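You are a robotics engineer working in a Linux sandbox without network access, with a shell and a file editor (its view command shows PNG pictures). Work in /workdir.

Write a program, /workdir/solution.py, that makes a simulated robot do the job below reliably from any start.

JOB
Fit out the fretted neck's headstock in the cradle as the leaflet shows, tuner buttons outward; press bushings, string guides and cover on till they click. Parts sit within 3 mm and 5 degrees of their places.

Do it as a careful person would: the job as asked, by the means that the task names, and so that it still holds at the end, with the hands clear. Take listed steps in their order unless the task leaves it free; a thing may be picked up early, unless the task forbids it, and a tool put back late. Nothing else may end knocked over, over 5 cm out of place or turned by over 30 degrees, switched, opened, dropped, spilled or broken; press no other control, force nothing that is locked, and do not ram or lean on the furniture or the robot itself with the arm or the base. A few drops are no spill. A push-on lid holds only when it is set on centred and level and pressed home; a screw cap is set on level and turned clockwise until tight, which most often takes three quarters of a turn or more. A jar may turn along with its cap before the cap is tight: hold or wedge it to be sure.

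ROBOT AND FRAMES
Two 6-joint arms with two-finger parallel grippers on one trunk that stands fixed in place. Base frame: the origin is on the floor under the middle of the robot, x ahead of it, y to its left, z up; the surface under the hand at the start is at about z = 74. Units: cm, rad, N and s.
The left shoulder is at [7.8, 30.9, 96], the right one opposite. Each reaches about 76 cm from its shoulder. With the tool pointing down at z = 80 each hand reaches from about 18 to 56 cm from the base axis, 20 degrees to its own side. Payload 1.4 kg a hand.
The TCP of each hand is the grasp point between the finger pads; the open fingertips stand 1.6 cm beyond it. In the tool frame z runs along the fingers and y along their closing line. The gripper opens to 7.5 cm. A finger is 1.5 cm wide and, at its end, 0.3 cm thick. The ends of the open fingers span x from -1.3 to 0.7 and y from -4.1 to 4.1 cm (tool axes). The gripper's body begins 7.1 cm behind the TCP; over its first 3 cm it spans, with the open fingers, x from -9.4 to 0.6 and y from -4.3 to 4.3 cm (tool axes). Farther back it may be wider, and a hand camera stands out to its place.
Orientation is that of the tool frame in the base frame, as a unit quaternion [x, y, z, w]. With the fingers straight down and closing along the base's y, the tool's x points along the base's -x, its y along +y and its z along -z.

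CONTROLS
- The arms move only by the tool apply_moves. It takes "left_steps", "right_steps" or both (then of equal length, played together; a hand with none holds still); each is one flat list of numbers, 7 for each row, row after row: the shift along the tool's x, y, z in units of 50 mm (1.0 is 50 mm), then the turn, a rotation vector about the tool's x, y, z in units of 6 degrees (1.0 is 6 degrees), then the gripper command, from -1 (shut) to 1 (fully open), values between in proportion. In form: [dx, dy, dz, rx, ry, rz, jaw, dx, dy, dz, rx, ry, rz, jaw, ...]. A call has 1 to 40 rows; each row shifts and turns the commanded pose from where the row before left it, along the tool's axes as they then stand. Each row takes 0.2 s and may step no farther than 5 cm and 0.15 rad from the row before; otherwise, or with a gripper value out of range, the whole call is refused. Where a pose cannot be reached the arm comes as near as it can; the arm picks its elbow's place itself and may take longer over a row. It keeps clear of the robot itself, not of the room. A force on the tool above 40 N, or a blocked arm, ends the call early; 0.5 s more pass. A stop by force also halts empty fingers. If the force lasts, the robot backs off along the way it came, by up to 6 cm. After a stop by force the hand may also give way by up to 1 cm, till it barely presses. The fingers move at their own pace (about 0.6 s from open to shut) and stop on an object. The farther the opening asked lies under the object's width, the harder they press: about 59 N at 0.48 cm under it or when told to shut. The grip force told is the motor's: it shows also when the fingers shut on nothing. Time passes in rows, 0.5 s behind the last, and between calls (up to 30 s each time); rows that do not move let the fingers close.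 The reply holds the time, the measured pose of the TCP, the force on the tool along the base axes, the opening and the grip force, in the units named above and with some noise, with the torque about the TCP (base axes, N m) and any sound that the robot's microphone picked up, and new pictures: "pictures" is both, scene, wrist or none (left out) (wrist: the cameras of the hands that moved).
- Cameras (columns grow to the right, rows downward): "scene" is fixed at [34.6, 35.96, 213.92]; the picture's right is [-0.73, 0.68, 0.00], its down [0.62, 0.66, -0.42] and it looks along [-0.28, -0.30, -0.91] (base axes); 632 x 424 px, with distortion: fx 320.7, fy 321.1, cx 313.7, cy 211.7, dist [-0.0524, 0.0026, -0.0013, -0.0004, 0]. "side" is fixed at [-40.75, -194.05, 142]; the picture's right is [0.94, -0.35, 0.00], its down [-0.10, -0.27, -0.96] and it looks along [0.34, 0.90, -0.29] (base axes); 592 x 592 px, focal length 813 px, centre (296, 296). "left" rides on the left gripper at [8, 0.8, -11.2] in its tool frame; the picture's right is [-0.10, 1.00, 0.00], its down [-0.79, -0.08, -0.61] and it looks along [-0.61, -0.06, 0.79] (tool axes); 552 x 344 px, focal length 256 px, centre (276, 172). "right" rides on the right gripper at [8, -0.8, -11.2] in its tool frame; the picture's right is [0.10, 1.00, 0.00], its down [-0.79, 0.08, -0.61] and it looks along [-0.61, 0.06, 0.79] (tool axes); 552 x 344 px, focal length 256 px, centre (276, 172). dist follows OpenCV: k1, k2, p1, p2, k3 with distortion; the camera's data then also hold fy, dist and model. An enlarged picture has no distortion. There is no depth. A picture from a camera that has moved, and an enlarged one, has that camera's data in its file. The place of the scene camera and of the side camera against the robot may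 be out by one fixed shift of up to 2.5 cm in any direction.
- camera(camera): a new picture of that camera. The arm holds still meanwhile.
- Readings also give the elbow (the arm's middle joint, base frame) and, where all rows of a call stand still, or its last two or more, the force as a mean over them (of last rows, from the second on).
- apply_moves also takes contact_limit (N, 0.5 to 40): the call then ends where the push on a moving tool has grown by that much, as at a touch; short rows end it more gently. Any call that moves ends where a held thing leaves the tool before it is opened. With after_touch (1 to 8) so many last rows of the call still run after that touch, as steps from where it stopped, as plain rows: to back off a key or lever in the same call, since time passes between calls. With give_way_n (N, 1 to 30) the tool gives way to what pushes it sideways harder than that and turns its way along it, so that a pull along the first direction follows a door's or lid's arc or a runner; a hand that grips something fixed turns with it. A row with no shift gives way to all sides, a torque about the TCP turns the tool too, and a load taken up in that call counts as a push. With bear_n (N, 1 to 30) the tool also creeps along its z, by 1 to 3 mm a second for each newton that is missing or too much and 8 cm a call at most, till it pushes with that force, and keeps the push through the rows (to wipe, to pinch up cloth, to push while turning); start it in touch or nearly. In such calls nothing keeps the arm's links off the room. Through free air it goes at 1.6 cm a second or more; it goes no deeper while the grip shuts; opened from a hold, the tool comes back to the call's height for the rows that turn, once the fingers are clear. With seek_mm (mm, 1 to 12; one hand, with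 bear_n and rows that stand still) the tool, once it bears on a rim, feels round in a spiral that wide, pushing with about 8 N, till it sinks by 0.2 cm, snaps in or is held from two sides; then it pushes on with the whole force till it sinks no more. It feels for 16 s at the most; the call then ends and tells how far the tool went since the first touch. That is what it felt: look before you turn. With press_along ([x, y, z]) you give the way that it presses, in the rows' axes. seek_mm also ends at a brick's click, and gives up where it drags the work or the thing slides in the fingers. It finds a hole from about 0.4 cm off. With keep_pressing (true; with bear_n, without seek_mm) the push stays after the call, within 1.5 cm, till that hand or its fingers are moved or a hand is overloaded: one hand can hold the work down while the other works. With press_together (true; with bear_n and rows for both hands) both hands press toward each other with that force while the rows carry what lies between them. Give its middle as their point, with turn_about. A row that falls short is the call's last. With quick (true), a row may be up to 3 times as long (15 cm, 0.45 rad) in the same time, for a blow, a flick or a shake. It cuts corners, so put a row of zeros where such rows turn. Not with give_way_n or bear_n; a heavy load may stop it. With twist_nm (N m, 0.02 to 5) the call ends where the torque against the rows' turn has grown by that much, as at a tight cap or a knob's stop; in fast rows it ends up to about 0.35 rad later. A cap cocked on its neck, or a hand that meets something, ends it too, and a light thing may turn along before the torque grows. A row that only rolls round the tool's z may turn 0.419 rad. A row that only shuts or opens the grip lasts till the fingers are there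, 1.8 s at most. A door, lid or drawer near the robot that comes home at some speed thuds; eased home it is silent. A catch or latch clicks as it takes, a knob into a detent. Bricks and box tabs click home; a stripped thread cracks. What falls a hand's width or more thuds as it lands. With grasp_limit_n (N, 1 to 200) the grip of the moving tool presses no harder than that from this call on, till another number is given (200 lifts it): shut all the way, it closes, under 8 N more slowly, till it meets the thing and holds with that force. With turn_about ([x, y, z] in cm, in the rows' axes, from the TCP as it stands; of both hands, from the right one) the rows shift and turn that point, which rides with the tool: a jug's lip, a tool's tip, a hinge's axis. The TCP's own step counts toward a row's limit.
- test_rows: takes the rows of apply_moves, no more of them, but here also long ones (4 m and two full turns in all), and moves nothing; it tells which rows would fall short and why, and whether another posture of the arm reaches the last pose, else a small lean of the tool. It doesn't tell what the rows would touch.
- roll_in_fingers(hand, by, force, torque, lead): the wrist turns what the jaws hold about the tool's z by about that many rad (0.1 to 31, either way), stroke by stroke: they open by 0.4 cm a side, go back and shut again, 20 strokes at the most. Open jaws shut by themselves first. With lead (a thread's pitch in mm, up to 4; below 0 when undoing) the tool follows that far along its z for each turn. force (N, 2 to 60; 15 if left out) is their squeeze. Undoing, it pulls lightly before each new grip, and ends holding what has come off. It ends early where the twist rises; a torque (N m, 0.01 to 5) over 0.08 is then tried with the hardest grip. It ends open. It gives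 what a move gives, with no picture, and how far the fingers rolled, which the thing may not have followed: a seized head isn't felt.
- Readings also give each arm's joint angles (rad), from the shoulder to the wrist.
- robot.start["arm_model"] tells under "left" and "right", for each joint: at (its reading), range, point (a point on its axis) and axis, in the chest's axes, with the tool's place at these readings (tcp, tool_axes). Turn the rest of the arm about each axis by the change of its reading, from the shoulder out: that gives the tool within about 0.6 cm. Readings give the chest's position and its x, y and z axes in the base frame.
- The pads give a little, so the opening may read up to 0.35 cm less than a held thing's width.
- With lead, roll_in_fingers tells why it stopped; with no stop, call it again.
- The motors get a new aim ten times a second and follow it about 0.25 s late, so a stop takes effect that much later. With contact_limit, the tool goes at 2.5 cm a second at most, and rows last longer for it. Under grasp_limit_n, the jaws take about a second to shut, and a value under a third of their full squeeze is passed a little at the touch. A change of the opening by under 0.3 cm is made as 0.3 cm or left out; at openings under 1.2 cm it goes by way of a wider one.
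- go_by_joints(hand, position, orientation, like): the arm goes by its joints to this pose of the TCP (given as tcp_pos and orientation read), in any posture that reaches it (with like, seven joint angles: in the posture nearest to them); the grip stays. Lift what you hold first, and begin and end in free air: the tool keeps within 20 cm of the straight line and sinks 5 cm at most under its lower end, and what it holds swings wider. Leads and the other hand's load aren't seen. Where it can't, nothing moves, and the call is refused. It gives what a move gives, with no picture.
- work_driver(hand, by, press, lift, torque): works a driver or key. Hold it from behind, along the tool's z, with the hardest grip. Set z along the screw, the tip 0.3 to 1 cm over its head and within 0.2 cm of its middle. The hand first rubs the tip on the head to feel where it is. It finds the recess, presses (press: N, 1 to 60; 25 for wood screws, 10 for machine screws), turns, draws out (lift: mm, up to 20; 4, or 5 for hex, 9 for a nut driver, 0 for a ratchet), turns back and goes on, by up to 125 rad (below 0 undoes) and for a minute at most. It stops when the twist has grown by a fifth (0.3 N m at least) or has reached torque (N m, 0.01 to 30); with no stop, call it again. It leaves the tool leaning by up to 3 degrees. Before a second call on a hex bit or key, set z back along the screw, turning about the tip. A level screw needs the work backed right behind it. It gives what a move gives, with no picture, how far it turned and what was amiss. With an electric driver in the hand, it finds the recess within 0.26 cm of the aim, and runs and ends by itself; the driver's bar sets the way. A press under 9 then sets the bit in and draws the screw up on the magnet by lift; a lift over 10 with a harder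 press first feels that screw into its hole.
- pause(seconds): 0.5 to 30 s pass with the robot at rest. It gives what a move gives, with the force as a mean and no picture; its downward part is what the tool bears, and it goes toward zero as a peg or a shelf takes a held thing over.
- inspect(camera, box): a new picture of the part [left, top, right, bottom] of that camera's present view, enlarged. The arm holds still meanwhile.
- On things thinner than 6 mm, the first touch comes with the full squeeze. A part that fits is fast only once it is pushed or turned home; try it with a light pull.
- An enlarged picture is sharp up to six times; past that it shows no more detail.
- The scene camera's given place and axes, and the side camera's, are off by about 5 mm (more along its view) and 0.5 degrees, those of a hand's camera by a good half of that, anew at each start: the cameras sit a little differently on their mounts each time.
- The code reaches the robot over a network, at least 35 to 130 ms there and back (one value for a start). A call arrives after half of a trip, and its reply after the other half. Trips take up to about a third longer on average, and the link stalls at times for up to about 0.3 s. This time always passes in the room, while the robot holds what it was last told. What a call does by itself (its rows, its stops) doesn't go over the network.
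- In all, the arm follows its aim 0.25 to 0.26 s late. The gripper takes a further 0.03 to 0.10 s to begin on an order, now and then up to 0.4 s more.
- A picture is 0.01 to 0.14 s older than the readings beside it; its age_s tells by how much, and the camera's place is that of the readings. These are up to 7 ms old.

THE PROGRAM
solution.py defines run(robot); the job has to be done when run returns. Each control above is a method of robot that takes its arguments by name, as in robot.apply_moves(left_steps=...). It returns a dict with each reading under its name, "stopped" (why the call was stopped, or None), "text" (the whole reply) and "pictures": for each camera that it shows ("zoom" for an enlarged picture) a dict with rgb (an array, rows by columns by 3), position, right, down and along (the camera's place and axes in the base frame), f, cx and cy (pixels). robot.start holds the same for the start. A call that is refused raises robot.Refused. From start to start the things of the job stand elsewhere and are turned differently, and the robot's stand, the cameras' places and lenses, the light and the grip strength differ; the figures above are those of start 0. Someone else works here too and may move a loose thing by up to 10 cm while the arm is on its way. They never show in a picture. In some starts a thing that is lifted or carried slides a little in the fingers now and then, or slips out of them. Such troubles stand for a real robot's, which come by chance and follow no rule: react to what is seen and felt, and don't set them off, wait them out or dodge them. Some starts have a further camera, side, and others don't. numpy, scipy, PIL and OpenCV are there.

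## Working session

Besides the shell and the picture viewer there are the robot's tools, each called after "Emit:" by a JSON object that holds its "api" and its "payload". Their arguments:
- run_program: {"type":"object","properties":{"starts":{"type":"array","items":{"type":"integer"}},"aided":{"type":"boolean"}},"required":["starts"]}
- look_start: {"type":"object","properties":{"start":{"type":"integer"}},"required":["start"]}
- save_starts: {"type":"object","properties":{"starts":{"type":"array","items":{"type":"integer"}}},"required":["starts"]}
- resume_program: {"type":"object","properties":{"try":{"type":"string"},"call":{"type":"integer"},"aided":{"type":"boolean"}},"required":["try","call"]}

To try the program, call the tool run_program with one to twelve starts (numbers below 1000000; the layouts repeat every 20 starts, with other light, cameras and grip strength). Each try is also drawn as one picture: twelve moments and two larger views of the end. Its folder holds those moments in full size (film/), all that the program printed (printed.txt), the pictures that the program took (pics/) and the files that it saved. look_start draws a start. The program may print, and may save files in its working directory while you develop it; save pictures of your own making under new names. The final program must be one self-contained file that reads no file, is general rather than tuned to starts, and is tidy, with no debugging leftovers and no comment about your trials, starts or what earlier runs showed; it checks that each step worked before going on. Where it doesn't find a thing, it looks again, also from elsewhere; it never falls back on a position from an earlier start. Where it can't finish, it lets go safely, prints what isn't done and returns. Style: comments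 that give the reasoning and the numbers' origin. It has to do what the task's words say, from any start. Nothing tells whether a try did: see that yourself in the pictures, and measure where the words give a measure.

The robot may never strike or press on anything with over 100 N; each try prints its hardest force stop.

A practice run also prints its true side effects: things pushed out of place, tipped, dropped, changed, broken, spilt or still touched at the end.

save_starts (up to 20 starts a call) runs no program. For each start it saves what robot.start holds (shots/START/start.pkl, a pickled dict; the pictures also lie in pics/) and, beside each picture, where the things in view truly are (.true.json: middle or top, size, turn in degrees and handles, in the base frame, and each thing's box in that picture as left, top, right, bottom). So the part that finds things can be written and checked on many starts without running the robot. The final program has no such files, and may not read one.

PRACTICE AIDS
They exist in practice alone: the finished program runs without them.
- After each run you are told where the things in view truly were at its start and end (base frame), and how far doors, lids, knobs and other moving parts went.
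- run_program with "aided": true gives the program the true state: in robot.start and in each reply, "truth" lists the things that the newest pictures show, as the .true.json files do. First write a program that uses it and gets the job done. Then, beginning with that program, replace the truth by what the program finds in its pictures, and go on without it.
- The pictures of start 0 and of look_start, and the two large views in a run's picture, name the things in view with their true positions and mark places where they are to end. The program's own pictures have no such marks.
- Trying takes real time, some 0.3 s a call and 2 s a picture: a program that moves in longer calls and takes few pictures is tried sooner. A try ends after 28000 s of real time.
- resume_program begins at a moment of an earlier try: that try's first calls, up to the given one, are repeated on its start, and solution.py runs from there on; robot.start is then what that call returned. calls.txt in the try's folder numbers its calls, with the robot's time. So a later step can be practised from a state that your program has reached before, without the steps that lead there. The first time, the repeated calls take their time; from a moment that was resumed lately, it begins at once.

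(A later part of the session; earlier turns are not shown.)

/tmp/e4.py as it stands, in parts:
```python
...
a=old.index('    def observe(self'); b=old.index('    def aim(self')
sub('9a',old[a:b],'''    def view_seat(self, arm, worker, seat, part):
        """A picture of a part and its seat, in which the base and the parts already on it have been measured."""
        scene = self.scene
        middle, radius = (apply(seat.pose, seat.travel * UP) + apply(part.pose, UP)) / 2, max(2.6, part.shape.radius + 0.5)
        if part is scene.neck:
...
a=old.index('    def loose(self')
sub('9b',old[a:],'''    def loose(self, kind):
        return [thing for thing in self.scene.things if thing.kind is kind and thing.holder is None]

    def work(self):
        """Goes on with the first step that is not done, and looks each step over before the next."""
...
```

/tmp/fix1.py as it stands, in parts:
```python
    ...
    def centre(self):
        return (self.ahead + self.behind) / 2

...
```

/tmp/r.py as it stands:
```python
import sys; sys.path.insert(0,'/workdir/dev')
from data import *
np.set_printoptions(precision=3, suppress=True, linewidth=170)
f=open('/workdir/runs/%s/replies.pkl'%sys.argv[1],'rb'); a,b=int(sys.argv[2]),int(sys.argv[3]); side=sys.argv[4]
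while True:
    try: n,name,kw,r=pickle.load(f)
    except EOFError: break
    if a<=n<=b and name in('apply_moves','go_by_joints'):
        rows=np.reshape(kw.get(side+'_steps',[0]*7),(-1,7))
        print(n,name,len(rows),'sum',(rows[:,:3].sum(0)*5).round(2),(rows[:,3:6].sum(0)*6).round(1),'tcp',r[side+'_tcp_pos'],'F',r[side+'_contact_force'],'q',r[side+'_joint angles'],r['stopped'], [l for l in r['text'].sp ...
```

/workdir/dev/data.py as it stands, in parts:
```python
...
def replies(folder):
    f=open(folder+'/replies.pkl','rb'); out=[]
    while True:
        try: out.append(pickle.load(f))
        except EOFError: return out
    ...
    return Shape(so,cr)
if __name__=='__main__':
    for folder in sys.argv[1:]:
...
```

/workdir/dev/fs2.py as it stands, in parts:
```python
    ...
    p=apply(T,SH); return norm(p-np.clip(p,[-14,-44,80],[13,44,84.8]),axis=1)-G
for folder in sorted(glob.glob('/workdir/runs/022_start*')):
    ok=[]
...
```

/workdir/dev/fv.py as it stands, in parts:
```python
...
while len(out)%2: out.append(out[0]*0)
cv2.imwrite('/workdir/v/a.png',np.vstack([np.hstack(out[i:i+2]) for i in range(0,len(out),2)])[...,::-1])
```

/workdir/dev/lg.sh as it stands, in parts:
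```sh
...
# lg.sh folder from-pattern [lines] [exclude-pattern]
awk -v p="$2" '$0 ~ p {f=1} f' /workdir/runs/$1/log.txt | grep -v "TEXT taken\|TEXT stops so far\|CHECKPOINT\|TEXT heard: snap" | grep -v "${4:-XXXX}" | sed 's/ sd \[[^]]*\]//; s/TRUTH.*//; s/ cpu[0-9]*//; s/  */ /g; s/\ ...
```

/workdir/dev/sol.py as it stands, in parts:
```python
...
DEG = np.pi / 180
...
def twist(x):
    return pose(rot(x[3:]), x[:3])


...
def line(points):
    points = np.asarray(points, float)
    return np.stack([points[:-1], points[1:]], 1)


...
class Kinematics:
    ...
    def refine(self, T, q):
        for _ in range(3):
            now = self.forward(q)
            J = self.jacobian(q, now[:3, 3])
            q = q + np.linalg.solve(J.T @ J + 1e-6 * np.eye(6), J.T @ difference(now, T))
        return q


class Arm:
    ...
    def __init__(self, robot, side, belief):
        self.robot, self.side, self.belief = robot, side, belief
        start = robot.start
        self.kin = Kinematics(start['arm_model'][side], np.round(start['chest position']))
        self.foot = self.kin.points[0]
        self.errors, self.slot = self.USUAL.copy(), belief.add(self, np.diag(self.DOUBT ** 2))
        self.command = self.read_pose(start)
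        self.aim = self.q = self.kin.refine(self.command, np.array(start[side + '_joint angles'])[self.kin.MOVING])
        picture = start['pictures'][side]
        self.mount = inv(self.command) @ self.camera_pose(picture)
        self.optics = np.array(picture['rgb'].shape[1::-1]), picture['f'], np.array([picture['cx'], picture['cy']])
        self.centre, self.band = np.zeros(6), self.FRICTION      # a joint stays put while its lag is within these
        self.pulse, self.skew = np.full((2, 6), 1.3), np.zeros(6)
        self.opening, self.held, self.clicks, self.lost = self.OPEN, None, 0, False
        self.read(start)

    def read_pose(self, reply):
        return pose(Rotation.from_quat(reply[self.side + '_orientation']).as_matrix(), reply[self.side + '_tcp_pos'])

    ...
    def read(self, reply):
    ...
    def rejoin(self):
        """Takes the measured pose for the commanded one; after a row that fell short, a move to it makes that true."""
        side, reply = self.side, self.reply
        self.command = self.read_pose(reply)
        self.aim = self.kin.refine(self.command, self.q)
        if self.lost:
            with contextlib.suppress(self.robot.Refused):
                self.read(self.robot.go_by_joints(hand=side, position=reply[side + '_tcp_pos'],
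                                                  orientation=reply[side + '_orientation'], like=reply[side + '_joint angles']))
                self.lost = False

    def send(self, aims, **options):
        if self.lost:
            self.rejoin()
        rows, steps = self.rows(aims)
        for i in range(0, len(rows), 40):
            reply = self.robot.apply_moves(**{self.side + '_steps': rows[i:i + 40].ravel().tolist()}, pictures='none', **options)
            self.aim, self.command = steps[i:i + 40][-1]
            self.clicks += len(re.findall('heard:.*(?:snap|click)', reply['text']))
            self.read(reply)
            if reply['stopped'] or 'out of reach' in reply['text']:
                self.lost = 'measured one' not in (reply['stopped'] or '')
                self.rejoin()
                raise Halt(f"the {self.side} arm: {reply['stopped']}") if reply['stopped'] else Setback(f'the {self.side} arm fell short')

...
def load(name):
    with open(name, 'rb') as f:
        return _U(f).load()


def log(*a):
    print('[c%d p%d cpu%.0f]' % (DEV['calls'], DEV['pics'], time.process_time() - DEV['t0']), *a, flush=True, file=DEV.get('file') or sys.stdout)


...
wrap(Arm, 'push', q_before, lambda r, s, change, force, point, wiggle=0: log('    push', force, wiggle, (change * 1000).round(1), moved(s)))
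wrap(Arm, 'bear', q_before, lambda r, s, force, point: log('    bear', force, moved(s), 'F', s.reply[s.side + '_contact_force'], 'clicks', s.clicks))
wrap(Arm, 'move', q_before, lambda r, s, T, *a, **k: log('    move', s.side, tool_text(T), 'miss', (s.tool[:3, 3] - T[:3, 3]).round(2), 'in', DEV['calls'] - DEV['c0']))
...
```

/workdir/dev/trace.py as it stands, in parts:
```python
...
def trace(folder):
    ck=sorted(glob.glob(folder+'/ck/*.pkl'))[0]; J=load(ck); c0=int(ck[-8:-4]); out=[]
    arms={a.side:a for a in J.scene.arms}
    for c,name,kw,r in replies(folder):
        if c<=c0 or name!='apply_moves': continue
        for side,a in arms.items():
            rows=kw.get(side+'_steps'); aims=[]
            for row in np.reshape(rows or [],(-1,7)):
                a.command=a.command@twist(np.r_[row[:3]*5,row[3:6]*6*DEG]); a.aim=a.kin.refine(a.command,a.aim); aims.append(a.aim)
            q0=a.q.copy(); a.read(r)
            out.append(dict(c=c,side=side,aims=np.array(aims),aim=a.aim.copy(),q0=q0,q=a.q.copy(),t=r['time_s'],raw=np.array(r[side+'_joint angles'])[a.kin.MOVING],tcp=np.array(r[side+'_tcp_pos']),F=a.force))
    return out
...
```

```bash
cd /workdir && awk '{match($0,/\[c[0-9]+/); c=substr($0,RSTART+2,RLENGTH-2)+0; if (c>=960 && c<=1140) print}' runs/022_start102/log.txt | grep -v "TEXT taken\|TEXT stops so far\|CHECKPOINT" | sed 's/ cpu[0-9]*//; s/  */ /g' | cut -c1-170 | head -90; python3 /tmp/r.py 022_start102 965 975 left | cut -c1-230
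```

```text
[c961 p326] push 2.0 0 [ 0. 4.7 4.4 -9.1 0. 0. ] got [ 0.4 -3.7 11.8 -15.5 1.7 0.9] tcp [ 0.051 -0.024 -0.032] in 2
[c962 p326] TEXT heard: snap
[c962 p326] bear 14 got [ -0.8 -1.5 17.8 -19. 0.8 -0.9] tcp [-0.035 0.027 -0.275] in 1 F [-0.1, 0.2, 8.7] clicks 4
[c964 p326] move left [59.85 5.67 83.62] lean37 miss [-0.47 0.15 -0.51] in 1
[c964 p326] pressed left True
[c966 p328] sound bushing [ 3.8 -2.4] 0.72 xy [ 0.007 -0.01 ] h 0.006 tilt 0.5 turn 0.0 sd [0.024 0.022 0.012 0.905 0.926 0. ] TRUTH tuner bushing [60.3, 5.5, 78.3] yaw 5
[c966 p328] CHECK bushing done
[c966 p328] PLAN bushing [65.3 13.8 74.8] left cost 4.6 hold 0 yaw 0 pitch 35 open 2.0 seat [ 0. -2.4 0.6]
[c967 p328] grip left 2.00 -> 1.99
[c974 p328] HALT something is in the way of the left hand
[c974 p328] RECOVER None
[c976 p328] move left [63.26 14.2 80.65] lean32 miss [-0.73 0.28 -0.81] in 1
[c980 p329] follow_up block [59.61 20.8 74.01]
[c980 p329] REVIEW bushing
[c986 p331] sound bushing [-3.8 -2.4] 0.32 xy [-0.005 0.004] h 1.149 tilt 0.0 turn 0.0 sd [0.06 0.06 0.12 1.492 1.492 0. ] TRUTH machine head [61.5, -2.0, 77.9] yaw -90.0
[c986 p331] sound bushing [ 0. -2.4] 0.28 xy [-0.001 0.001] h 0.287 tilt 0.0 turn 0.0 sd [0.06 0.06 0.12 1.492 1.492 0. ] TRUTH machine head [61.5, 1.8, 77.9] yaw -90.0 t
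[c986 p331] seats DDDDDDD--DDDD----
[c986 p331] PLAN bushing [65.3 13.8 74.8] left cost 4.6 hold 0 yaw 0 pitch 35 open 2.0 seat [ 0. -2.4 0.6]
[c987 p331] grip left 2.00 -> 1.99
[c993 p331] move left [64.92 13.83 79.89] lean35 miss [-0.69 0.23 -1.05] in 4
[c994 p332] confirm [65.32 13.84 74.82] in tool [ 1.33 -0.11 4.04] TRUTH tuner bushing [64.9, 14.1, 74.6] yaw -173.0 tilt 0
[c998 p332] HALT something is in the way of the left hand
[c998 p332] RECOVER None
[c1000 p332] move left [63.71 14.16 78.76] lean33 miss [-0.54 0.06 -0.74] in 1
[c1004 p333] follow_up block [59.61 20.81 74.01]
[c1004 p333] REVIEW bushing
[c1010 p335] sound bushing [-3.8 -2.4] 0.33 xy [-0.005 0.003] h 1.149 tilt 0.0 turn 0.0 sd [0.06 0.06 0.12 1.492 1.492 0. ] TRUTH machine head [61.5, -2.0, 77.9] yaw -90.
[c1010 p335] sound bushing [ 0. -2.4] 0.28 xy [-0.001 0.001] h 0.287 tilt 0.0 turn 0.0 sd [0.06 0.06 0.12 1.492 1.492 0. ] TRUTH machine head [61.5, 1.8, 77.9] yaw -90.0 
[c1010 p335] seats DDDDDDD--DDDD----
[c1010 p335] PLAN bushing [65.3 13.8 74.8] left cost 4.8 hold 0 yaw 0 pitch 35 open 2.0 seat [ 0. -2.4 0.6]
[c1011 p335] grip left 2.00 -> 1.99
[c1017 p335] HALT something is in the way of the left hand
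[c1017 p335] RECOVER None
[c1019 p335] move left [63.17 14.25 80.47] lean32 miss [-0.65 0.22 -0.85] in 1
[c1023 p336] follow_up block [59.6 20.82 74. ]
[c1023 p336] REVIEW bushing
[c1029 p338] sound bushing [-3.8 -2.4] 0.31 xy [-0.004 0.002] h 0.861 tilt 0.0 turn 0.0 sd [0.06 0.06 0.12 1.492 1.492 0. ] TRUTH machine head [61.5, -2.0, 77.9] yaw -90.
[c1029 p338] sound bushing [ 0. -2.4] 0.23 xy [-0.001 0.001] h 0.287 tilt 0.0 turn 0.0 sd [0.06 0.06 0.12 1.492 1.492 0. ] TRUTH machine head [61.5, 1.8, 77.9] yaw -90.0 
[c1029 p338] seats DDDDDDD--DDDD----
[c1029 p338] PLAN bushing [65.3 13.8 74.8] left cost 5.9 hold 0 yaw 0 pitch 35 open 2.0 seat [ 0. -2.4 0.6]
[c1030 p338] grip left 2.00 -> 1.99
[c1036 p338] HALT something is in the way of the left hand
[c1036 p338] RECOVER None
[c1038 p338] move left [63.63 14.23 81.18] lean32 miss [-0.7 0.27 -1.14] in 1
[c1042 p339] follow_up block [59.6 20.83 74. ]
[c1042 p339] REVIEW bushing
[c1048 p341] sound bushing [-3.8 -2.4] 0.35 xy [-0.005 0.003] h 1.149 tilt 0.0 turn 0.0 sd [0.06 0.06 0.12 1.492 1.492 0. ] TRUTH machine head [61.5, -2.0, 77.9] yaw -90.
[c1048 p341] sound bushing [ 0. -2.4] 0.29 xy [-0.001 0.001] h 0.287 tilt 0.0 turn 0.0 sd [0.06 0.06 0.12 1.492 1.492 0. ] TRUTH machine head [61.5, 1.8, 77.9] yaw -90.0 
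[c1048 p341] seats DDDDDDD--DDDD----
[c1048 p341] PLAN bushing [65.3 13.9 74.8] left cost 6.4 hold 0 yaw 0 pitch 35 open 2.0 seat [ 0. -2.4 0.6]
[c1049 p341] grip left 2.00 -> 1.99
[c1055 p341] HALT something is in the way of the left hand
[c1055 p341] RECOVER None
[c1057 p341] move left [63.45 14.37 80.73] lean32 miss [-0.53 0.1 -0.92] in 1
[c1061 p342] follow_up block [59.6 20.83 74. ]
[c1061 p342] REVIEW bushing
[c1067 p344] sound bushing [-3.8 -2.4] 0.29 xy [-0.004 0.002] h 0.861 tilt 0.0 turn 0.0 sd [0.06 0.06 0.12 1.492 1.492 0. ] TRUTH machine head [61.5, -2.0, 77.9] yaw -90.
[c1067 p344] sound bushing [ 0. -2.4] 0.24 xy [-0.004 0.002] h 0.861 tilt 0.0 turn 0.0 sd [0.06 0.06 0.12 1.492 1.492 0. ] TRUTH machine head [61.5, 1.8, 77.9] yaw -90.0 
[c1067 p344] seats DDDDDDD--DDDD----
[c1067 p344] PLAN bushing [65.3 13.9 74.8] left cost 6.1 hold 0 yaw 345 pitch 35 open 2.0 seat [ 0. -2.4 0.6]
[c1068 p344] grip left 2.00 -> 1.99
[c1074 p344] move left [64.93 13.96 79.9 ] lean35 miss [-0.67 0.24 -1.05] in 4
[c1075 p345] confirm [65.36 13.8 74.82] in tool [1.37 0.12 3.9 ] TRUTH tuner bushing [65.0, 14.1, 74.6] yaw -173.0 tilt 0
[c1079 p345] HALT something is in the way of the left hand
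[c1079 p345] RECOVER None
[c1081 p345] move left [63.91 14.16 78.87] lean33 miss [-0.85 0.18 -1.23] in 1
[c1094 p349] follow_up block [59.21 21.35 74. ]
[c1094 p349] REVIEW bushing
[c1100 p351] sound bushing [-3.8 -2.4] 0.30 xy [-0.004 0.002] h 0.861 tilt 0.0 turn 0.0 sd [0.06 0.06 0.12 1.492 1.492 0. ] TRUTH machine head [61.5, -2.0, 77.9] yaw -90.
[c1100 p351] sound bushing [ 0. -2.4] 0.26 xy [-0.001 0.001] h 0.287 tilt 0.0 turn 0.0 sd [0.06 0.06 0.12 1.492 1.492 0. ] TRUTH machine head [61.5, 1.8, 77.9] yaw -90.0 
[c1100 p351] seats DDDDDDD--DDDD----
[c1100 p351] PLAN bushing [65.4 13.8 74.8] left cost 5.3 hold 0 yaw 330 pitch 35 open 2.5 seat [ 0. -2.4 0.6]
[c1101 p351] grip left 2.50 -> 2.48
[c1107 p351] move left [65.01 14.01 79.9 ] lean35 miss [-0.81 0.19 -0.86] in 4
[c1108 p352] confirm [65.37 13.89 74.82] in tool [1.41 0.35 4.13] TRUTH tuner bushing [65.0, 14.1, 74.6] yaw -173.0 tilt 0
[c1112 p352] HALT something is in the way of the left hand
[c1112 p352] RECOVER None
[c1114 p352] move left [63.75 14.35 78.75] lean33 miss [-0.44 0.02 -0.63] in 1
[c1118 p353] follow_up block [59.19 21.39 74.01]
[c1118 p353] REVIEW bushing
[c1124 p355] sound bushing [-3.8 -2.4] 0.30 xy [-0.003 0.002] h 0.861 tilt 0.0 turn 0.0 sd [0.06 0.06 0.12 1.492 1.492 0. ] TRUTH machine head [61.5, -2.0, 77.9] yaw -90.
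[c1124 p355] sound bushing [ 0. -2.4] 0.28 xy [-0.001 0.001] h 0.287 tilt 0.0 turn 0.0 sd [0.06 0.06 0.12 1.492 1.492 0. ] TRUTH machine head [61.5, 1.8, 77.9] yaw -90.0 
[c1124 p355] seats DDDDDDD--DDDD----
[c1124 p355] PLAN bushing [65.4 13.9 74.8] left cost 7.1 hold 0 yaw 330 pitch 35 open 2.5 seat [ 0. -2.4 0.6]
[c1125 p355] grip left 2.50 -> 2.48
[c1128 p355] HALT something holds the left arm back
[c1128 p355] RECOVER None
[c1130 p355] move left [63.9 14.46 82.11] lean33 miss [-0.19 0.1 -0.89] in 1
[c1134 p356] follow_up block [59.17 21.42 74.01]
[c1134 p356] REVIEW bushing
967 apply_moves 3 sum [0. 0. 0.] [0. 0. 0.] tcp [59.13, 5.87, 82.96] F [-3.6, 1.6, -0.4] q [0.414, 0.97, 0.0, 1.066, 0.501, 1.511, -0.051] None ["left joints allow a turn about the tool's z of: [1.92, -2.094]"]
969 apply_moves 14 sum [-1.95  8.79  1.63] [-16.2   1.2 -25.3] tcp [64.12, 13.98, 82.26] F [-6.3, 2.6, -1.6] q [0.295, 1.145, 0.0, 0.745, 0.696, 1.738, 0.284] None ["left joints allow a turn about the tool's z of: [2.269, -1.745]"
970 apply_moves 8 sum [1.96 0.16 2.73] [-0.3  0.4  0.1] tcp [63.77, 14.14, 78.41] F [-3.0, 0.3, -0.9] q [0.295, 1.175, 0.0, 0.836, 0.586, 1.745, 0.284] None ["left joints allow a turn about the tool's z of: [2.269, -1.745]"]
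971 apply_moves 7 sum [ 0.16  0.06 -0.07] [-0.   0.1  0. ] tcp [63.71, 14.2, 78.35] F [9.9, -3.5, -0.7] q [0.295, 1.185, 0.0, 0.817, 0.606, 1.745, 0.284] None ["left joints allow a turn about the tool's z of: [2.269, -1.745]"]
972 apply_moves 7 sum [ 0.11  0.06 -0.16] [-0.  0. -0.] tcp [63.87, 14.15, 78.92] F [6.5, -1.4, 1.2] q [0.295, 1.176, 0.0, 0.817, 0.606, 1.744, 0.284] None ["left joints allow a turn about the tool's z of: [2.269, -1.745]"]
973 apply_moves 7 sum [ 0.02  0.01 -0.04] [ 0. -0. -0.] tcp [63.81, 14.17, 78.68] F [7.8, -2.6, -0.5] q [0.295, 1.178, 0.0, 0.82, 0.604, 1.744, 0.284] None ["left joints allow a turn about the tool's z of: [2.269, -1.745]"]
974 apply_moves 7 sum [ 0.05  0.04 -0.11] [-0.  0.  0.] tcp [63.68, 14.22, 78.31] F [4.9, -1.5, -1.6] q [0.295, 1.185, 0.0, 0.819, 0.606, 1.745, 0.284] None ["left joints allow a turn about the tool's z of: [2.269, -1.745]"]
975 apply_moves 2 sum [1.6  0.32 0.65] [-0.7  2.1  0.4] tcp [63.01, 14.31, 77.51] F [4.0, -0.8, -0.3] q [0.297, 1.185, 0.0, 0.843, 0.606, 1.745, 0.284] None ["left joints allow a turn about the tool's z of: [2.269, -1.745]"]
```

```bash
cd /workdir/dev && cat > lag.py <<'EOF'
from data import *
import sys
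np.set_printoptions(precision=0, suppress=True, linewidth=200)
folder='/workdir/runs/'+sys.argv[1]; a,b=int(sys.argv[2]),int(sys.argv[3]); side=sys.argv[4]
ck=max(int(f[-8:-4]) for f in glob.glob(folder+'/ck/*.pkl') if int(f[-8:-4])<a)
J=load(folder+'/ck/%04d.pkl'%ck); arm=J.scene.arms[side=='right']
print('centre',arm.centre*1000,'band',arm.band*1000)
T,aim=arm.command,arm.aim; q0=arm.q
for n,name,kw,r in replies(folder):
    if ck<n<=b and side+'_joint angles' in r:
        q=np.array(r[side+'_joint angles'])[arm.kin.MOVING]
        if name=='apply_moves' and side+'_steps' in kw:
            aims=[]
            for row in np.reshape(kw[side+'_steps'],(-1,7)):
                T=T@twist(np.r_[row[:3]*5,row[3:6]*6*DEG]); aim=arm.kin.refine(T,aim); aims.append(aim)
            if r['stopped'] or 'out of reach' in r['text']: T=arm.read_pose(r); aim=arm.kin.refine(T,q)
            if n>=a: print(n,len(aims),'q',q*1000,'moved',(q-q0)*1000,'lag',(aim-q)*1000,'prelag',(aims[max(len(aims)-2,0)]-q)*1000,r[side+'_contact_force'],r['stopped'] and r['stopped'][:60])
        elif name=='go_by_joints' and kw['hand']==side: T=arm.read_pose(r); aim=arm.kin.refine(T,q); print(n,'resync')
        q0=q
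EOF
python3 lag.py 022_start102 967 1000 left; python3 lag.py 022_start102 1125 1165 left
```

```text
centre [  1.  12. -14.  13.   0.  -2.] band [ 8. 35. 24. 22. 12. 13.]
967 3 q [ 414.  970. 1066.  501. 1511.  -51.] moved [ 2. -2.  1. -1.  0. -2.] lag [ -1.  14. -28.   9.  -1.  -0.] prelag [ -1.  14. -28.   9.  -1.  -0.] [-3.6, 1.6, -0.4] None
969 14 q [ 295. 1145.  745.  696. 1738.  284.] moved [-119.  175. -321.  195.  227.  335.] lag [  0.  25. -59.  26.   4.  -1.] prelag [ -8.  60. -83.  48.  16.  13.] [-6.3, 2.6, -1.6] None
970 8 q [ 295. 1175.  836.  586. 1745.  284.] moved [   0.   30.   91. -110.    7.    0.] lag [ -0.  23. -73.  38.  -1.  -1.] prelag [ -0.  61. -49.  12.  13.  -1.] [-3.0, 0.3, -0.9] None
971 7 q [ 295. 1185.  817.  606. 1745.  284.] moved [  0.  10. -19.  20.   0.   0.] lag [ -0.  15. -54.  18.  -1.  -1.] prelag [ -0.  55. -72.  38.  -1.  -1.] [9.9, -3.5, -0.7] None
972 7 q [ 295. 1176.  817.  606. 1744.  284.] moved [ 0. -9.  0.  0. -1.  0.] lag [ -0.  24. -54.  18.   0.  -1.] prelag [ -0. -16. -77.  18.   0.  -1.] [6.5, -1.4, 1.2] None
973 7 q [ 295. 1178.  820.  604. 1744.  284.] moved [ 0.  2.  3. -2.  0.  0.] lag [ -0.  22. -57.  20.   0.  -1.] prelag [ -0.  62. -80.  20.   0.  -1.] [7.8, -2.6, -0.5] None
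974 7 q [ 295. 1185.  819.  606. 1745.  284.] moved [ 0.  7. -1.  2.  1.  0.] lag [ -0.  15. -56.  18.  -1.  -1.] prelag [ -0.  55. -79.  39.  -1.  -1.] [4.9, -1.5, -1.6] None
975 2 q [ 297. 1185.  843.  606. 1745.  284.] moved [ 2.  0. 24.  0.  0.  0.] lag [ -2.  17. -40.  16.   1.  -0.] prelag [ -2.  16. -60.  17.  -0.  -1.] [4.0, -0.8, -0.3] None
976 9 q [ 295. 1143.  827.  688. 1745.  283.] moved [ -2. -42. -16.  82.   0.  -1.] lag [  2.  22. -49.  19.   0.   0.] prelag [  2. -17. -72.  40.   0.   0.] [-1.3, 0.5, 0.2] None
979 14 q [ 175.  508. 1463.  784. 1581.   45.] moved [-120. -635.  636.   96. -164. -238.] lag [ -0.  20. -32.   2.  -4.  -3.] prelag [ -9. -19.  -8.  23. -17. -16.] [-4.4, 1.3, -1.5] None
982 16 q [ 429.  728. 1168.  712. 1372. -253.] moved [ 254.  220. -295.  -72. -209. -298.] lag [  1.   7. -34.  14.  -0.  -4.] prelag [  9.  46. -54.  -3. -15. -18.] [1.2, -0.9, -0.1] None
987 3 q [ 429.  728. 1168.  712. 1372. -253.] moved [0. 0. 0. 0. 0. 0.] lag [  1.   7. -34.  14.  -0.  -4.] prelag [  1.   7. -34.  14.  -0.  -4.] [1.7, -1.0, 0.2] None
989 18 q [ 295. 1178.  819.  602. 1742.  281.] moved [-134.  450. -349. -110.  370.  534.] lag [ -0.  20. -55.  18.   2.   1.] prelag [ -9.  56. -79.  35.  16.  16.] [6.7, -2.0, 0.3] None
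990 7 q [ 295. 1190.  794.  609. 1745.  286.] moved [  0.  12. -25.   7.   3.   5.] lag [ -1.   9. -30.  11.  -1.  -4.] prelag [ -1.  46. -54.  28.  14.  11.] [1.3, -0.7, -0.8] None
991 7 q [ 297. 1187.  794.  609. 1747.  279.] moved [ 2. -3.  0.  0.  2. -7.] lag [ -3.  12. -30.  11.  -3.   3.] prelag [ -3. -26. -54.  11.  -3. -13.] [3.2, -1.5, -0.1] None
992 7 q [ 293. 1185.  808.  606. 1742.  284.] moved [-4. -2. 14. -3. -5.  5.] lag [  1.  14. -44.  14.   2.  -2.] prelag [ -8. -24. -68.  14. -12.  13.] [3.1, -1.5, 0.4] None
993 7 q [ 295. 1183.  808.  606. 1747.  284.] moved [ 2. -2.  0.  0.  5.  0.] lag [ -1.  16. -44.  14.  -3.  -2.] prelag [ -1. -22. -68.  14.  12.  -2.] [6.3, -1.6, -0.5] None
995 8 q [ 291. 1222.  848.  538. 1745.  278.] moved [ -4.  39.  40. -68.  -2.  -6.] lag [  2.  12. -47.  11.   2.   2.] prelag [ -7.  49. -24.  -6.   2. -14.] [-1.7, 0.3, -1.4] None
996 7 q [ 295. 1210.  850.  534. 1745.  284.] moved [  4. -12.   2.  -4.   0.   6.] lag [ -2.  23. -49.  15.   1.  -4.] prelag [  7. -13. -73.  15.   1.  11.] [7.3, -3.2, -0.2] None
997 7 q [ 295. 1216.  846.  534. 1745.  278.] moved [ 0.  6. -4.  0.  0. -6.] lag [ -1.  17. -45.  15.   1.   2.] prelag [ -1.  53. -69.  32.   1. -14.] [1.1, -0.1, -1.0] None
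998 7 q [ 293. 1216.  846.  534. 1745.  284.] moved [-2.  0.  0.  0.  0.  6.] lag [  1.  17. -45.  15.   1.  -4.] prelag [  1.  17. -69.  32.   1.  12.] [4.0, -0.4, -0.1] None
999 2 q [ 295. 1211.  876.  520. 1745.  284.] moved [  2.  -5.  30. -14.   0.   0.] lag [ -2.  20. -44.  26.  -0.  -2.] prelag [ -2.  21. -60.  28.   1.  -3.] [11.9, -3.2, 1.4] None
1000 9 q [ 297. 1159.  883.  579. 1745.  284.] moved [  2. -52.   7.  59.   0.   0.] lag [ -3.  21. -50.  29.   0.  -2.] prelag [ -3. -16. -74.  46.   0.  -2.] [-1.9, 0.6, -0.8] None
centre [ -1.  15. -14.  14.   2.  -2.] band [ 8. 31. 23. 13. 15. 16.]
1125 3 q [ 431.  728. 1164.  719. 1372. -248.] moved [ 1. -0.  2. -0.  2. -2.] lag [ -4.   5. -29.  10.  -1.  -5.] prelag [ -4.   5. -29.  10.  -1.  -5.] [-1.4, 0.5, -0.5] None
1127 14 q [ 234. 1157.  852.  592. 1412. -195.] moved [-197.  429. -312. -127.   40.   53.] lag [ -2.  39. -86.  27.  -3.  -6.] prelag [ -10.   70. -109.   40.   12.   11.] [-1.7, 0.8, 0.4] None
1128 resync
1129 2 q [ 232. 1157.  853.  590. 1412. -195.] moved [-2.  2.  0.  0.  0.  0.] lag [  1.  13. -15.  12.   1.   1.] prelag [ 1.  6. -8.  6.  0.  1.] [-1.3, 0.0, 0.4] None
1130 9 q [ 230. 1145.  782.  689. 1412. -195.] moved [ -2. -12. -71.  99.   0.   0.] lag [ 1. -7. -2.  2.  2.  1.] prelag [  1. -37. -24.  15.   2.   1.] [-7.8, 0.8, -1.2] None
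1133 14 q [ 162.  504. 1468.  775. 1574.   42.] moved [ -68. -641.  686.   86.  162.  237.] lag [ 1.  1. -5. -4.  4.  3.] prelag [ -7. -29.  18.  10.  20.  19.] [-4.4, 1.8, -2.4] None
1136 16 q [ 426.  733. 1136.  728. 1368. -258.] moved [ 264.  229. -332.  -47. -206. -300.] lag [ 1. -5.  1. -6.  6.  5.] prelag [  9.  29. -23. -16. -10. -12.] [0.4, 0.6, -0.2] None
1141 3 q [ 426.  733. 1136.  728. 1368. -258.] moved [0. 0. 0. 0. 0. 0.] lag [ 1. -5.  1. -6.  6.  5.] prelag [ 1. -5.  1. -6.  6.  5.] [-0.2, -0.2, -0.4] None
1143 14 q [ 232. 1187.  770.  621. 1414. -199.] moved [-194.  454. -366. -107.   46.   59.] lag [  0.   1.   2. -13.  -1.   2.] prelag [ -8.  31. -18.   0.  14.  18.] [6.6, -1.7, 0.9] None
1145 8 q [ 232. 1234.  794.  552. 1410. -199.] moved [  0.  47.  24. -69.  -4.   0.] lag [ -0.  -8.   9. -13.   1.   3.] prelag [ -0.  20.  26. -22. -13.   4.] [8.3, -1.5, -0.5] None
1146 7 q [ 232. 1232.  819.  541. 1410. -199.] moved [  0.  -2.  25. -11.   0.   0.] lag [  0.  -9. -12.  -6.   1.   3.] prelag [  0. -34.  10. -19.   1.   3.] [7.8, -1.2, -1.8] None
1147 7 q [ 234. 1232.  815.  536. 1410. -199.] moved [ 2.  0. -4. -5.  0.  0.] lag [-2. -9. -9. -2.  1.  3.] prelag [ -2. -34. -29. -16.   1.   3.] [3.4, -0.5, -1.5] None
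1148 7 q [ 232. 1232.  798.  536. 1410. -199.] moved [ -2.   0. -17.   0.   0.   0.] lag [ 0. -9.  7. -2.  1.  3.] prelag [  0. -34. -12.  -2.   1.   3.] [5.5, -1.7, -1.3] None
1150 7 q [ 232. 1234.  831.  504. 1410. -199.] moved [  0.   2.  33. -32.   0.   0.] lag [ -0.   6. -13.   2.   2.   3.] prelag [  0.  31.   6. -12.   2.   3.] [-7.8, 1.3, 0.8] None
1152 3 q [ 232. 1234.  829.  504. 1410. -199.] moved [ 0.  0. -2.  0.  0.  0.] lag [ -0.   6. -11.   2.   2.   3.] prelag [ -0.   6. -11.   2.   2.   3.] [-7.9, 2.2, -0.1] None
1153 8 q [ 230. 1218.  831.  522. 1410. -199.] moved [ -2. -16.   2.  18.   0.   0.] lag [  2.  -6. -20.  16.   1.   2.] prelag [  2. -30. -40.  30.   2.   2.] [-2.0, 0.5, -0.7] None
1158 10 q [ 232. 1164.  719.  703. 1410. -201.] moved [   2.  -52. -112.  181.    0.   -2.] lag [ -2. -15.  -6.   1.   1.   4.] prelag [ -2. -40. -26.  14.   1.   4.] [7.0, -0.4, -0.8] None
1159 14 q [ 471. 1124.  773.  639. 1545.   -2.] moved [239. -40.  54. -64. 135. 199.] lag [ -1. -13.   6.   4.  -1.   0.] prelag [  8.  17. -15. -11.  13.  16.] [0.4, 0.1, -0.3] None
1164 7 q [ 473. 1117.  836.  583. 1545.   -3.] moved [  2.  -5.  63. -56.   0.  -1.] lag [  0.  -4. -14.  11.   3.   0.] prelag [  9. -33.   3.  -4.   3. -15.] [4.1, -1.5, -0.6] None
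1165 7 q [ 475. 1117.  829.  593. 1548.   -3.] moved [ 2.  0. -7. 10.  3.  0.] lag [ -2.  -4. -10.   3.  -0.   0.] prelag [ -2. -33. -24.  15.  13.   0.] [3.9, -2.0, -0.2] None
```

```bash
cd /workdir/dev && cat > lag2.py <<'EOF'
from data import *
import sys
np.set_printoptions(precision=0, suppress=True, linewidth=200)
# centre of each arm at each checkpoint
for folder in sys.argv[1:]:
    folder='/workdir/runs/'+folder
    print(folder)
    for f in sorted(glob.glob(folder+'/ck/*.pkl')):
        J=load(f); print(f[-8:-4],*[a.centre[1:4]*1000 for a in J.scene.arms],end=' | ')
    print()
EOF
python3 lag2.py 022_start102 022_start106 022_start100 022_start104
```

```text
/workdir/runs/022_start102
0113 [ 2. -6. -3.] [ 0. -7. -1.] | 0174 [  1. -14.   2.] [ 1. -8.  0.] | 0216 [ 4. -8. -3.] [ 1. -8.  0.] | 0269 [  2. -12.   0.] [-2. -8.  0.] | 0311 [  8. -14.   0.] [-2. -8.  0.] | 0359 [ 12. -14.  -1.] [-2. -7. -2.] | 0423 [  6. -13.   8.] [ 0. -8. -1.] | 0493 [  5. -14.   4.] [  0. -11.  -8.] | 0563 [  5. -14.   4.] [ -3.  -9. -10.] | 0631 [  9. -14.   5.] [ -4.  -8. -12.] | 0666 [  9. -14.   3.] [ -4.  -8. -12.] | 0725 [  9. -14.   9.] [  1.  -9. -12.] | 0762 [  7. -14.   8.] [  1.  -9. -12.] | 0815 [  7. -13.   5.] [-3. -8. -9.] | 0850 [  8. -14.   8.] [-3. -8. -9.] | 0921 [ 11. -14.  11.] [-0. -8. -8.] | 0966 [ 12. -14.  13.] [-0. -8. -8.] | 0986 [ 15. -14.  13.] [-4. -5. -8.] | 1010 [ 13. -14.  11.] [-4. -4. -8.] | 1029 [ 15. -14.  12.] [-4. -4. -8.] | 1048 [ 15. -14.  11.] [-4. -4. -8.] | 1067 [ 14. -14.  12.] [-4. -4. -8.] | 1100 [ 13. -14.  11.] [-4. -4. -8.] | 1124 [ 15. -14.  14.] [-4. -4. -8.] | 1140 [ 7. -9.  7.] [-4. -4. -8.] | 1207 [-2.  1.  3.] [-4. -3. -8.] | 1243 [-4. -0. -1.] [-4. -3. -8.] | 1268 [-3. -7.  3.] [-4. -3. -8.] | 1352 [-2. -4.  0.] [ -4.  -3.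 -10.] | 1389 [-5.  3. -2.] [ -4.  -3. -10.] | 1429 [-12.   0. -14.] [ -4.  -3. -10.] | 1530 [-18.   8. -16.] [-13.  12. -16.] | 1561 [-18.   8. -16.] [-16.  14. -16.] | 1613 [-19.  10. -16.] [-16.  12. -16.] | 1647 [-21.  14. -16.] [-14.  12. -12.] | 1723 [-21.  12. -16.] [-13.  12. -13.] | 1755 [-21.  12. -16.] [-13.  14. -15.] | 1789 [-21.  12. -16.] [-13.   4. -14.] | 1856 [-21.   9. -16.] [-19.  11. -16.] | 1891 [-20.  11. -16.] [-21.  14. -16.] | 1935 [-20.   6. -15.] [-21.  14. -16.] | 2028 [-26.  14. -16.] [-26.  14. -16.] | 
/workdir/runs/022_start106
0117 [-6. -2. -3.] [ 5. -7. -1.] | 0166 [-7. -4. -3.] [ 6. -9.  4.] | 0221 [-9. -4. -2.] [  6. -14.   5.] | 0267 [-8. -4.  1.] [-2. -7. -0.] | 0314 [-7. -4.  4.] [-4. -6. -3.] | 0361 [-10.  -7.   2.] [ 1. -8. -2.] | 0540 [ 7.  2. -5.] [ 6. -8. -1.] | 0616 [-5.  4. -9.] [ 5. -8. -3.] | 0674 [-7.  4. -8.] [  3. -14.  14.] | 0834 [-7. -1. -4.] [  2. -14.  16.] | 0897 [-5. -3. -0.] [  3. -14.  12.] | 0929 [-5. -2. -2.] [  7. -14.  12.] | 0962 [-5. -6. -2.] [  7. -14.  12.] | 1032 [-22.  -4.  -6.] [  5. -14.  13.] | 1062 [-22.  -6.  -4.] [  5. -14.  13.] | 1125 [-26.  -2.  -8.] [ 12. -14.  16.] | 1164 [-26.  -3.  -7.] [ 13. -14.  16.] | 1237 [-26.  -3.  -7.] [ 13. -10.  10.] | 1313 [-22. -10.   1.] [ 3. -9. -0.] | 1345 [-26. -10.   0.] [ 3. -9. -0.] | 1364 [-17.  -6.   2.] [ -1. -12.  -1.] | 1415 [-10.  -6.   2.] [ -6. -13.  -1.] | 1445 [-10.  -6.   2.] [ -6. -13.  -1.] | 1500 [-9.  2. -5.] [-10. -12.  -1.] | 1530 [-9.  4. -6.] [-10. -12.  -1.] | 1558 [-5.  2. -5.] [-10. -12.  -1.] | 1620 [-2.  4. -6.] [-12. -10.  -5.] | 1652 [-3.  8. -8.] [-12. -10.  -5.] | 1685 [-4.  2. -6.] [-10. -10.  -7.] | 1779 [-7.  1. -5.] [-18.  -9.  -2.] | 1811 [-7.  1. -5.] [-15. -13.   0.] | 1847 [-9.  8. -9.] [-18. -10.  -3.] | 1999 [-9.  3.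 -7.] [-10. -14.   8.] | 2047 [-8.  2. -4.] [-11. -14.   6.] | 2166 [-10.   6.  -6.] [-12. -14.   4.] | 
/workdir/runs/022_start100
0124 [-2. -4. -2.] [ 1. -1. -4.] | 0174 [-5. -4. -3.] [-0.  1. -3.] | 0234 [-5. -5. -3.] [-6. -2.  3.] | 0295 [-5. -4. -4.] [-9.  3. -5.] | 0347 [ 1. -8. -1.] [-12.  -2.  -3.] | 0416 [-2. -5. -5.] [-4. -5.  1.] | 0476 [-2. -3. -4.] [-8. -5. -1.] | 0531 [-3. -5. -3.] [-3. -5.  2.] | 0617 [-5.  0. -6.] [ -3. -13.  10.] | 0669 [-7. -1. -6.] [-5. -6.  2.] | 0694 [-7. -1. -6.] [-4. -6.  3.] | 0740 [-1. -7. -2.] [-9. -6.  3.] | 0768 [-2. -4. -3.] [-9. -6.  3.] | 0828 [-0. -4. -0.] [-8. -6.  3.] | 0855 [-1. -0. -4.] [-4. -5.  1.] | 0907 [-3. -1. -4.] [-4. -5.  1.] | 0933 [-3. -4. -1.] [-4. -5.  1.] | 1001 [-2. -6. -1.] [-4. -5.  1.] | 1026 [-0. -8.  3.] [-4. -5.  1.] | 1052 [ 5. -8.  6.] [-1. -9.  2.] | 1106 [ 2. -6. -1.] [-1. -9.  3.] | 1133 [ 3. -8. -0.] [-1. -9.  3.] | 1159 [ 1. -7. -1.] [ -3. -10.   1.] | 1179 [-3. -3. -5.] [-3. -9.  0.] | 1199 [-2. -3. -7.] [-4. -8. -1.] | 1219 [-0. -6. -4.] [ -3. -10.  -1.] | 1239 [-0. -5. -3.] [-4. -9. -3.] | 1259 [-1. -5. -4.] [-3. -9. -3.] | 1283 [ -3.   5. -12.] [-5. -8. -3.] | 1303 [-1. -1. -8.] [-4. -8. -3.] | 1323 [-2. -1. -5.] [-3. -9. -3.] | 1343 [-1.  1. -6.] [ -2. -11.  -2.] | 
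/workdir/runs/022_start104
0120 [-8.  8. -8.] [-2. -1. -5.] | 0165 [-4.  6. -8.] [-2. -1. -5.] | 0220 [-4.  5. -7.] [-2. -1. -5.] | 0266 [ -4.   6. -11.] [-1.  0. -6.] | 0310 [ -5.   8. -11.] [-0. -1. -6.] | 0374 [ -9.  14. -16.] [ 0. -2. -6.] | 0430 [-11.  14. -15.] [ 1. -3. -4.] | 0511 [ -9.  13. -15.] [ 2. -8. -7.] | 0561 [ -7.  11. -12.] [ 1. -7. -4.] | 0584 [ -7.  13. -12.] [ 0. -5. -2.] | 0647 [-10.  14. -15.] [-2.  1. -6.] | 0675 [-10.  14. -15.] [-5.  3. -7.] | 0738 [ -9.  14. -16.] [ -9.   5. -11.] | 0760 [-12.  14. -16.] [ -9.   5. -11.] | 0831 [-14.  14. -16.] [ -8.   4. -10.] | 0859 [-14.  14. -16.] [ -8.   4. -10.] | 0973 [-13.   6.  -8.] [ -8.   4. -10.] | 1001 [-8.  1. -2.] [ -7.   4. -10.] | 1029 [-9.  0. -2.] [ -8.   4. -12.] | 1109 [-9.  0. -1.] [-3. -5. -4.] | 1151 [-9.  0. -1.] [-1. -8. -1.] | 1176 [-7. -4.  1.] [-1. -8. -1.] | 1236 [-3. -3. -0.] [-6. -3. -5.] | 1269 [-3.  3. -1.] [-6. -3. -5.] | 1291 [-3.  2. -5.] [-6. -3. -5.] | 1344 [-5.  3. -6.] [ -9.   4. -10.] | 1390 [ -7.   6. -10.] [-16.  11. -16.] | 1468 [ -7.   8. -13.] [-22.  14. -16.] | 1526 [ -7.   8. -13.] [-22.  14. -16.] | 1705 [ -6.   5. -15.] [-21.   9. -11.] | 1744 [ -7.   6. -15.] [-15.   7.  -4.] | 1773 [ -5.   1. -11.] [-15.   7.  -4.] | 1804 [-13.   3. -12.] [-6.  2. -4.] | 1850 [-11.  -1.  -8.] [-7.  6. -8.] | 1877 [-11.  -1. -12.] [-3.  1. -5.] | 1994 [-12.   3.  -8.] [-3. -1. -3.] | 
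```

```bash
cd /workdir/dev && cat > lag3.py <<'EOF'
from data import *
import sys,re
from PIL import Image, ImageDraw
def series(folder):
    R=replies(folder); J=load(sorted(glob.glob(folder+'/ck/*.pkl'))[0]); out={}
    ck=int(sorted(glob.glob(folder+'/ck/*.pkl'))[0][-8:-4])
    for arm in J.scene.arms:
        side=arm.side; T,aim,q0=arm.command,arm.aim,arm.q; pts=[]; ev=[]
        for n,name,kw,r in R:
            if n<=ck or side+'_joint angles' not in r: continue
            q=np.array(r[side+'_joint angles'])[arm.kin.MOVING]
            if name=='apply_moves' and side+'_steps' in kw:
                aims=[]
                for row in np.reshape(kw[side+'_steps'],(-1,7)):
                    T=T@twist(np.r_[row[:3]*5,row[3:6]*6*DEG]); aim=arm.kin.refine(T,aim); aims.append(aim)
                if r['stopped'] or 'out of reach' in r['text']: T=arm.read_pose(r); aim=arm.kin.refine(T,q); ev.append((n,'stop'))
                elif len(aims)>=8 and abs(aims[-2]-aims[-3]).max()<1e-5:
                    way=np.sign(aims[-2]-aims[-1]); c=aims[-2]-q-way*arm.FRICTION
                    for j in range(6):
                        if abs(q-q0)[j]>0.03 and way[j]*(q-q0)[j]>0: pts.append((n,j,c[j]))
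            elif name=='go_by_joints' and kw['hand']==side: T=arm.read_pose(r0); aim=arm.kin.refine(T,q); ev.append((n,'sync'))
            q0=q; r0=r
        out[side]=(np.array(pts),ev)
    return out
if __name__=='__main__':
    W,H=1100,150; im=Image.new('RGB',(W,H*2*len(sys.argv[1:])),'white'); d=ImageDraw.Draw(im)
    for k,f in enumerate(sys.argv[1:]):
        folder='/workdir/runs/'+f; S=series(folder); log_=open(folder+'/log.txt').read()
        for a,side in enumerate(('left','right')):
            y0=(2*k+a)*H+H//2; d.line([(0,y0),(W,y0)],fill='gray'); d.line([(0,y0+H//2),(W,y0+H//2)],fill='black'); d.text((2,y0-70),f+' '+side,fill='black')
            for m in re.finditer(r'\[c(\d+) .*pressed '+side,log_): x=int(m.group(1))/2; d.line([(x,y0-60),(x,y0-50)],fill='black')
            for n,e in S[side][1]: d.line([(n/2,y0-70),(n/2,y0+70)],fill='orange' if e=='stop' else 'cyan')
            for n,j,c in S[side][0]:
                x,y=n/2,y0-c*1200; d.ellipse([x-1.5,y-1.5,x+1.5,y+1.5],fill=['gray','red','green','blue','pink','khaki'][int(j)])
    im.save('/workdir/v/a.png')
EOF
python3 lag3.py 022_start102 022_start106 022_start104
```

```text
(no output)
```

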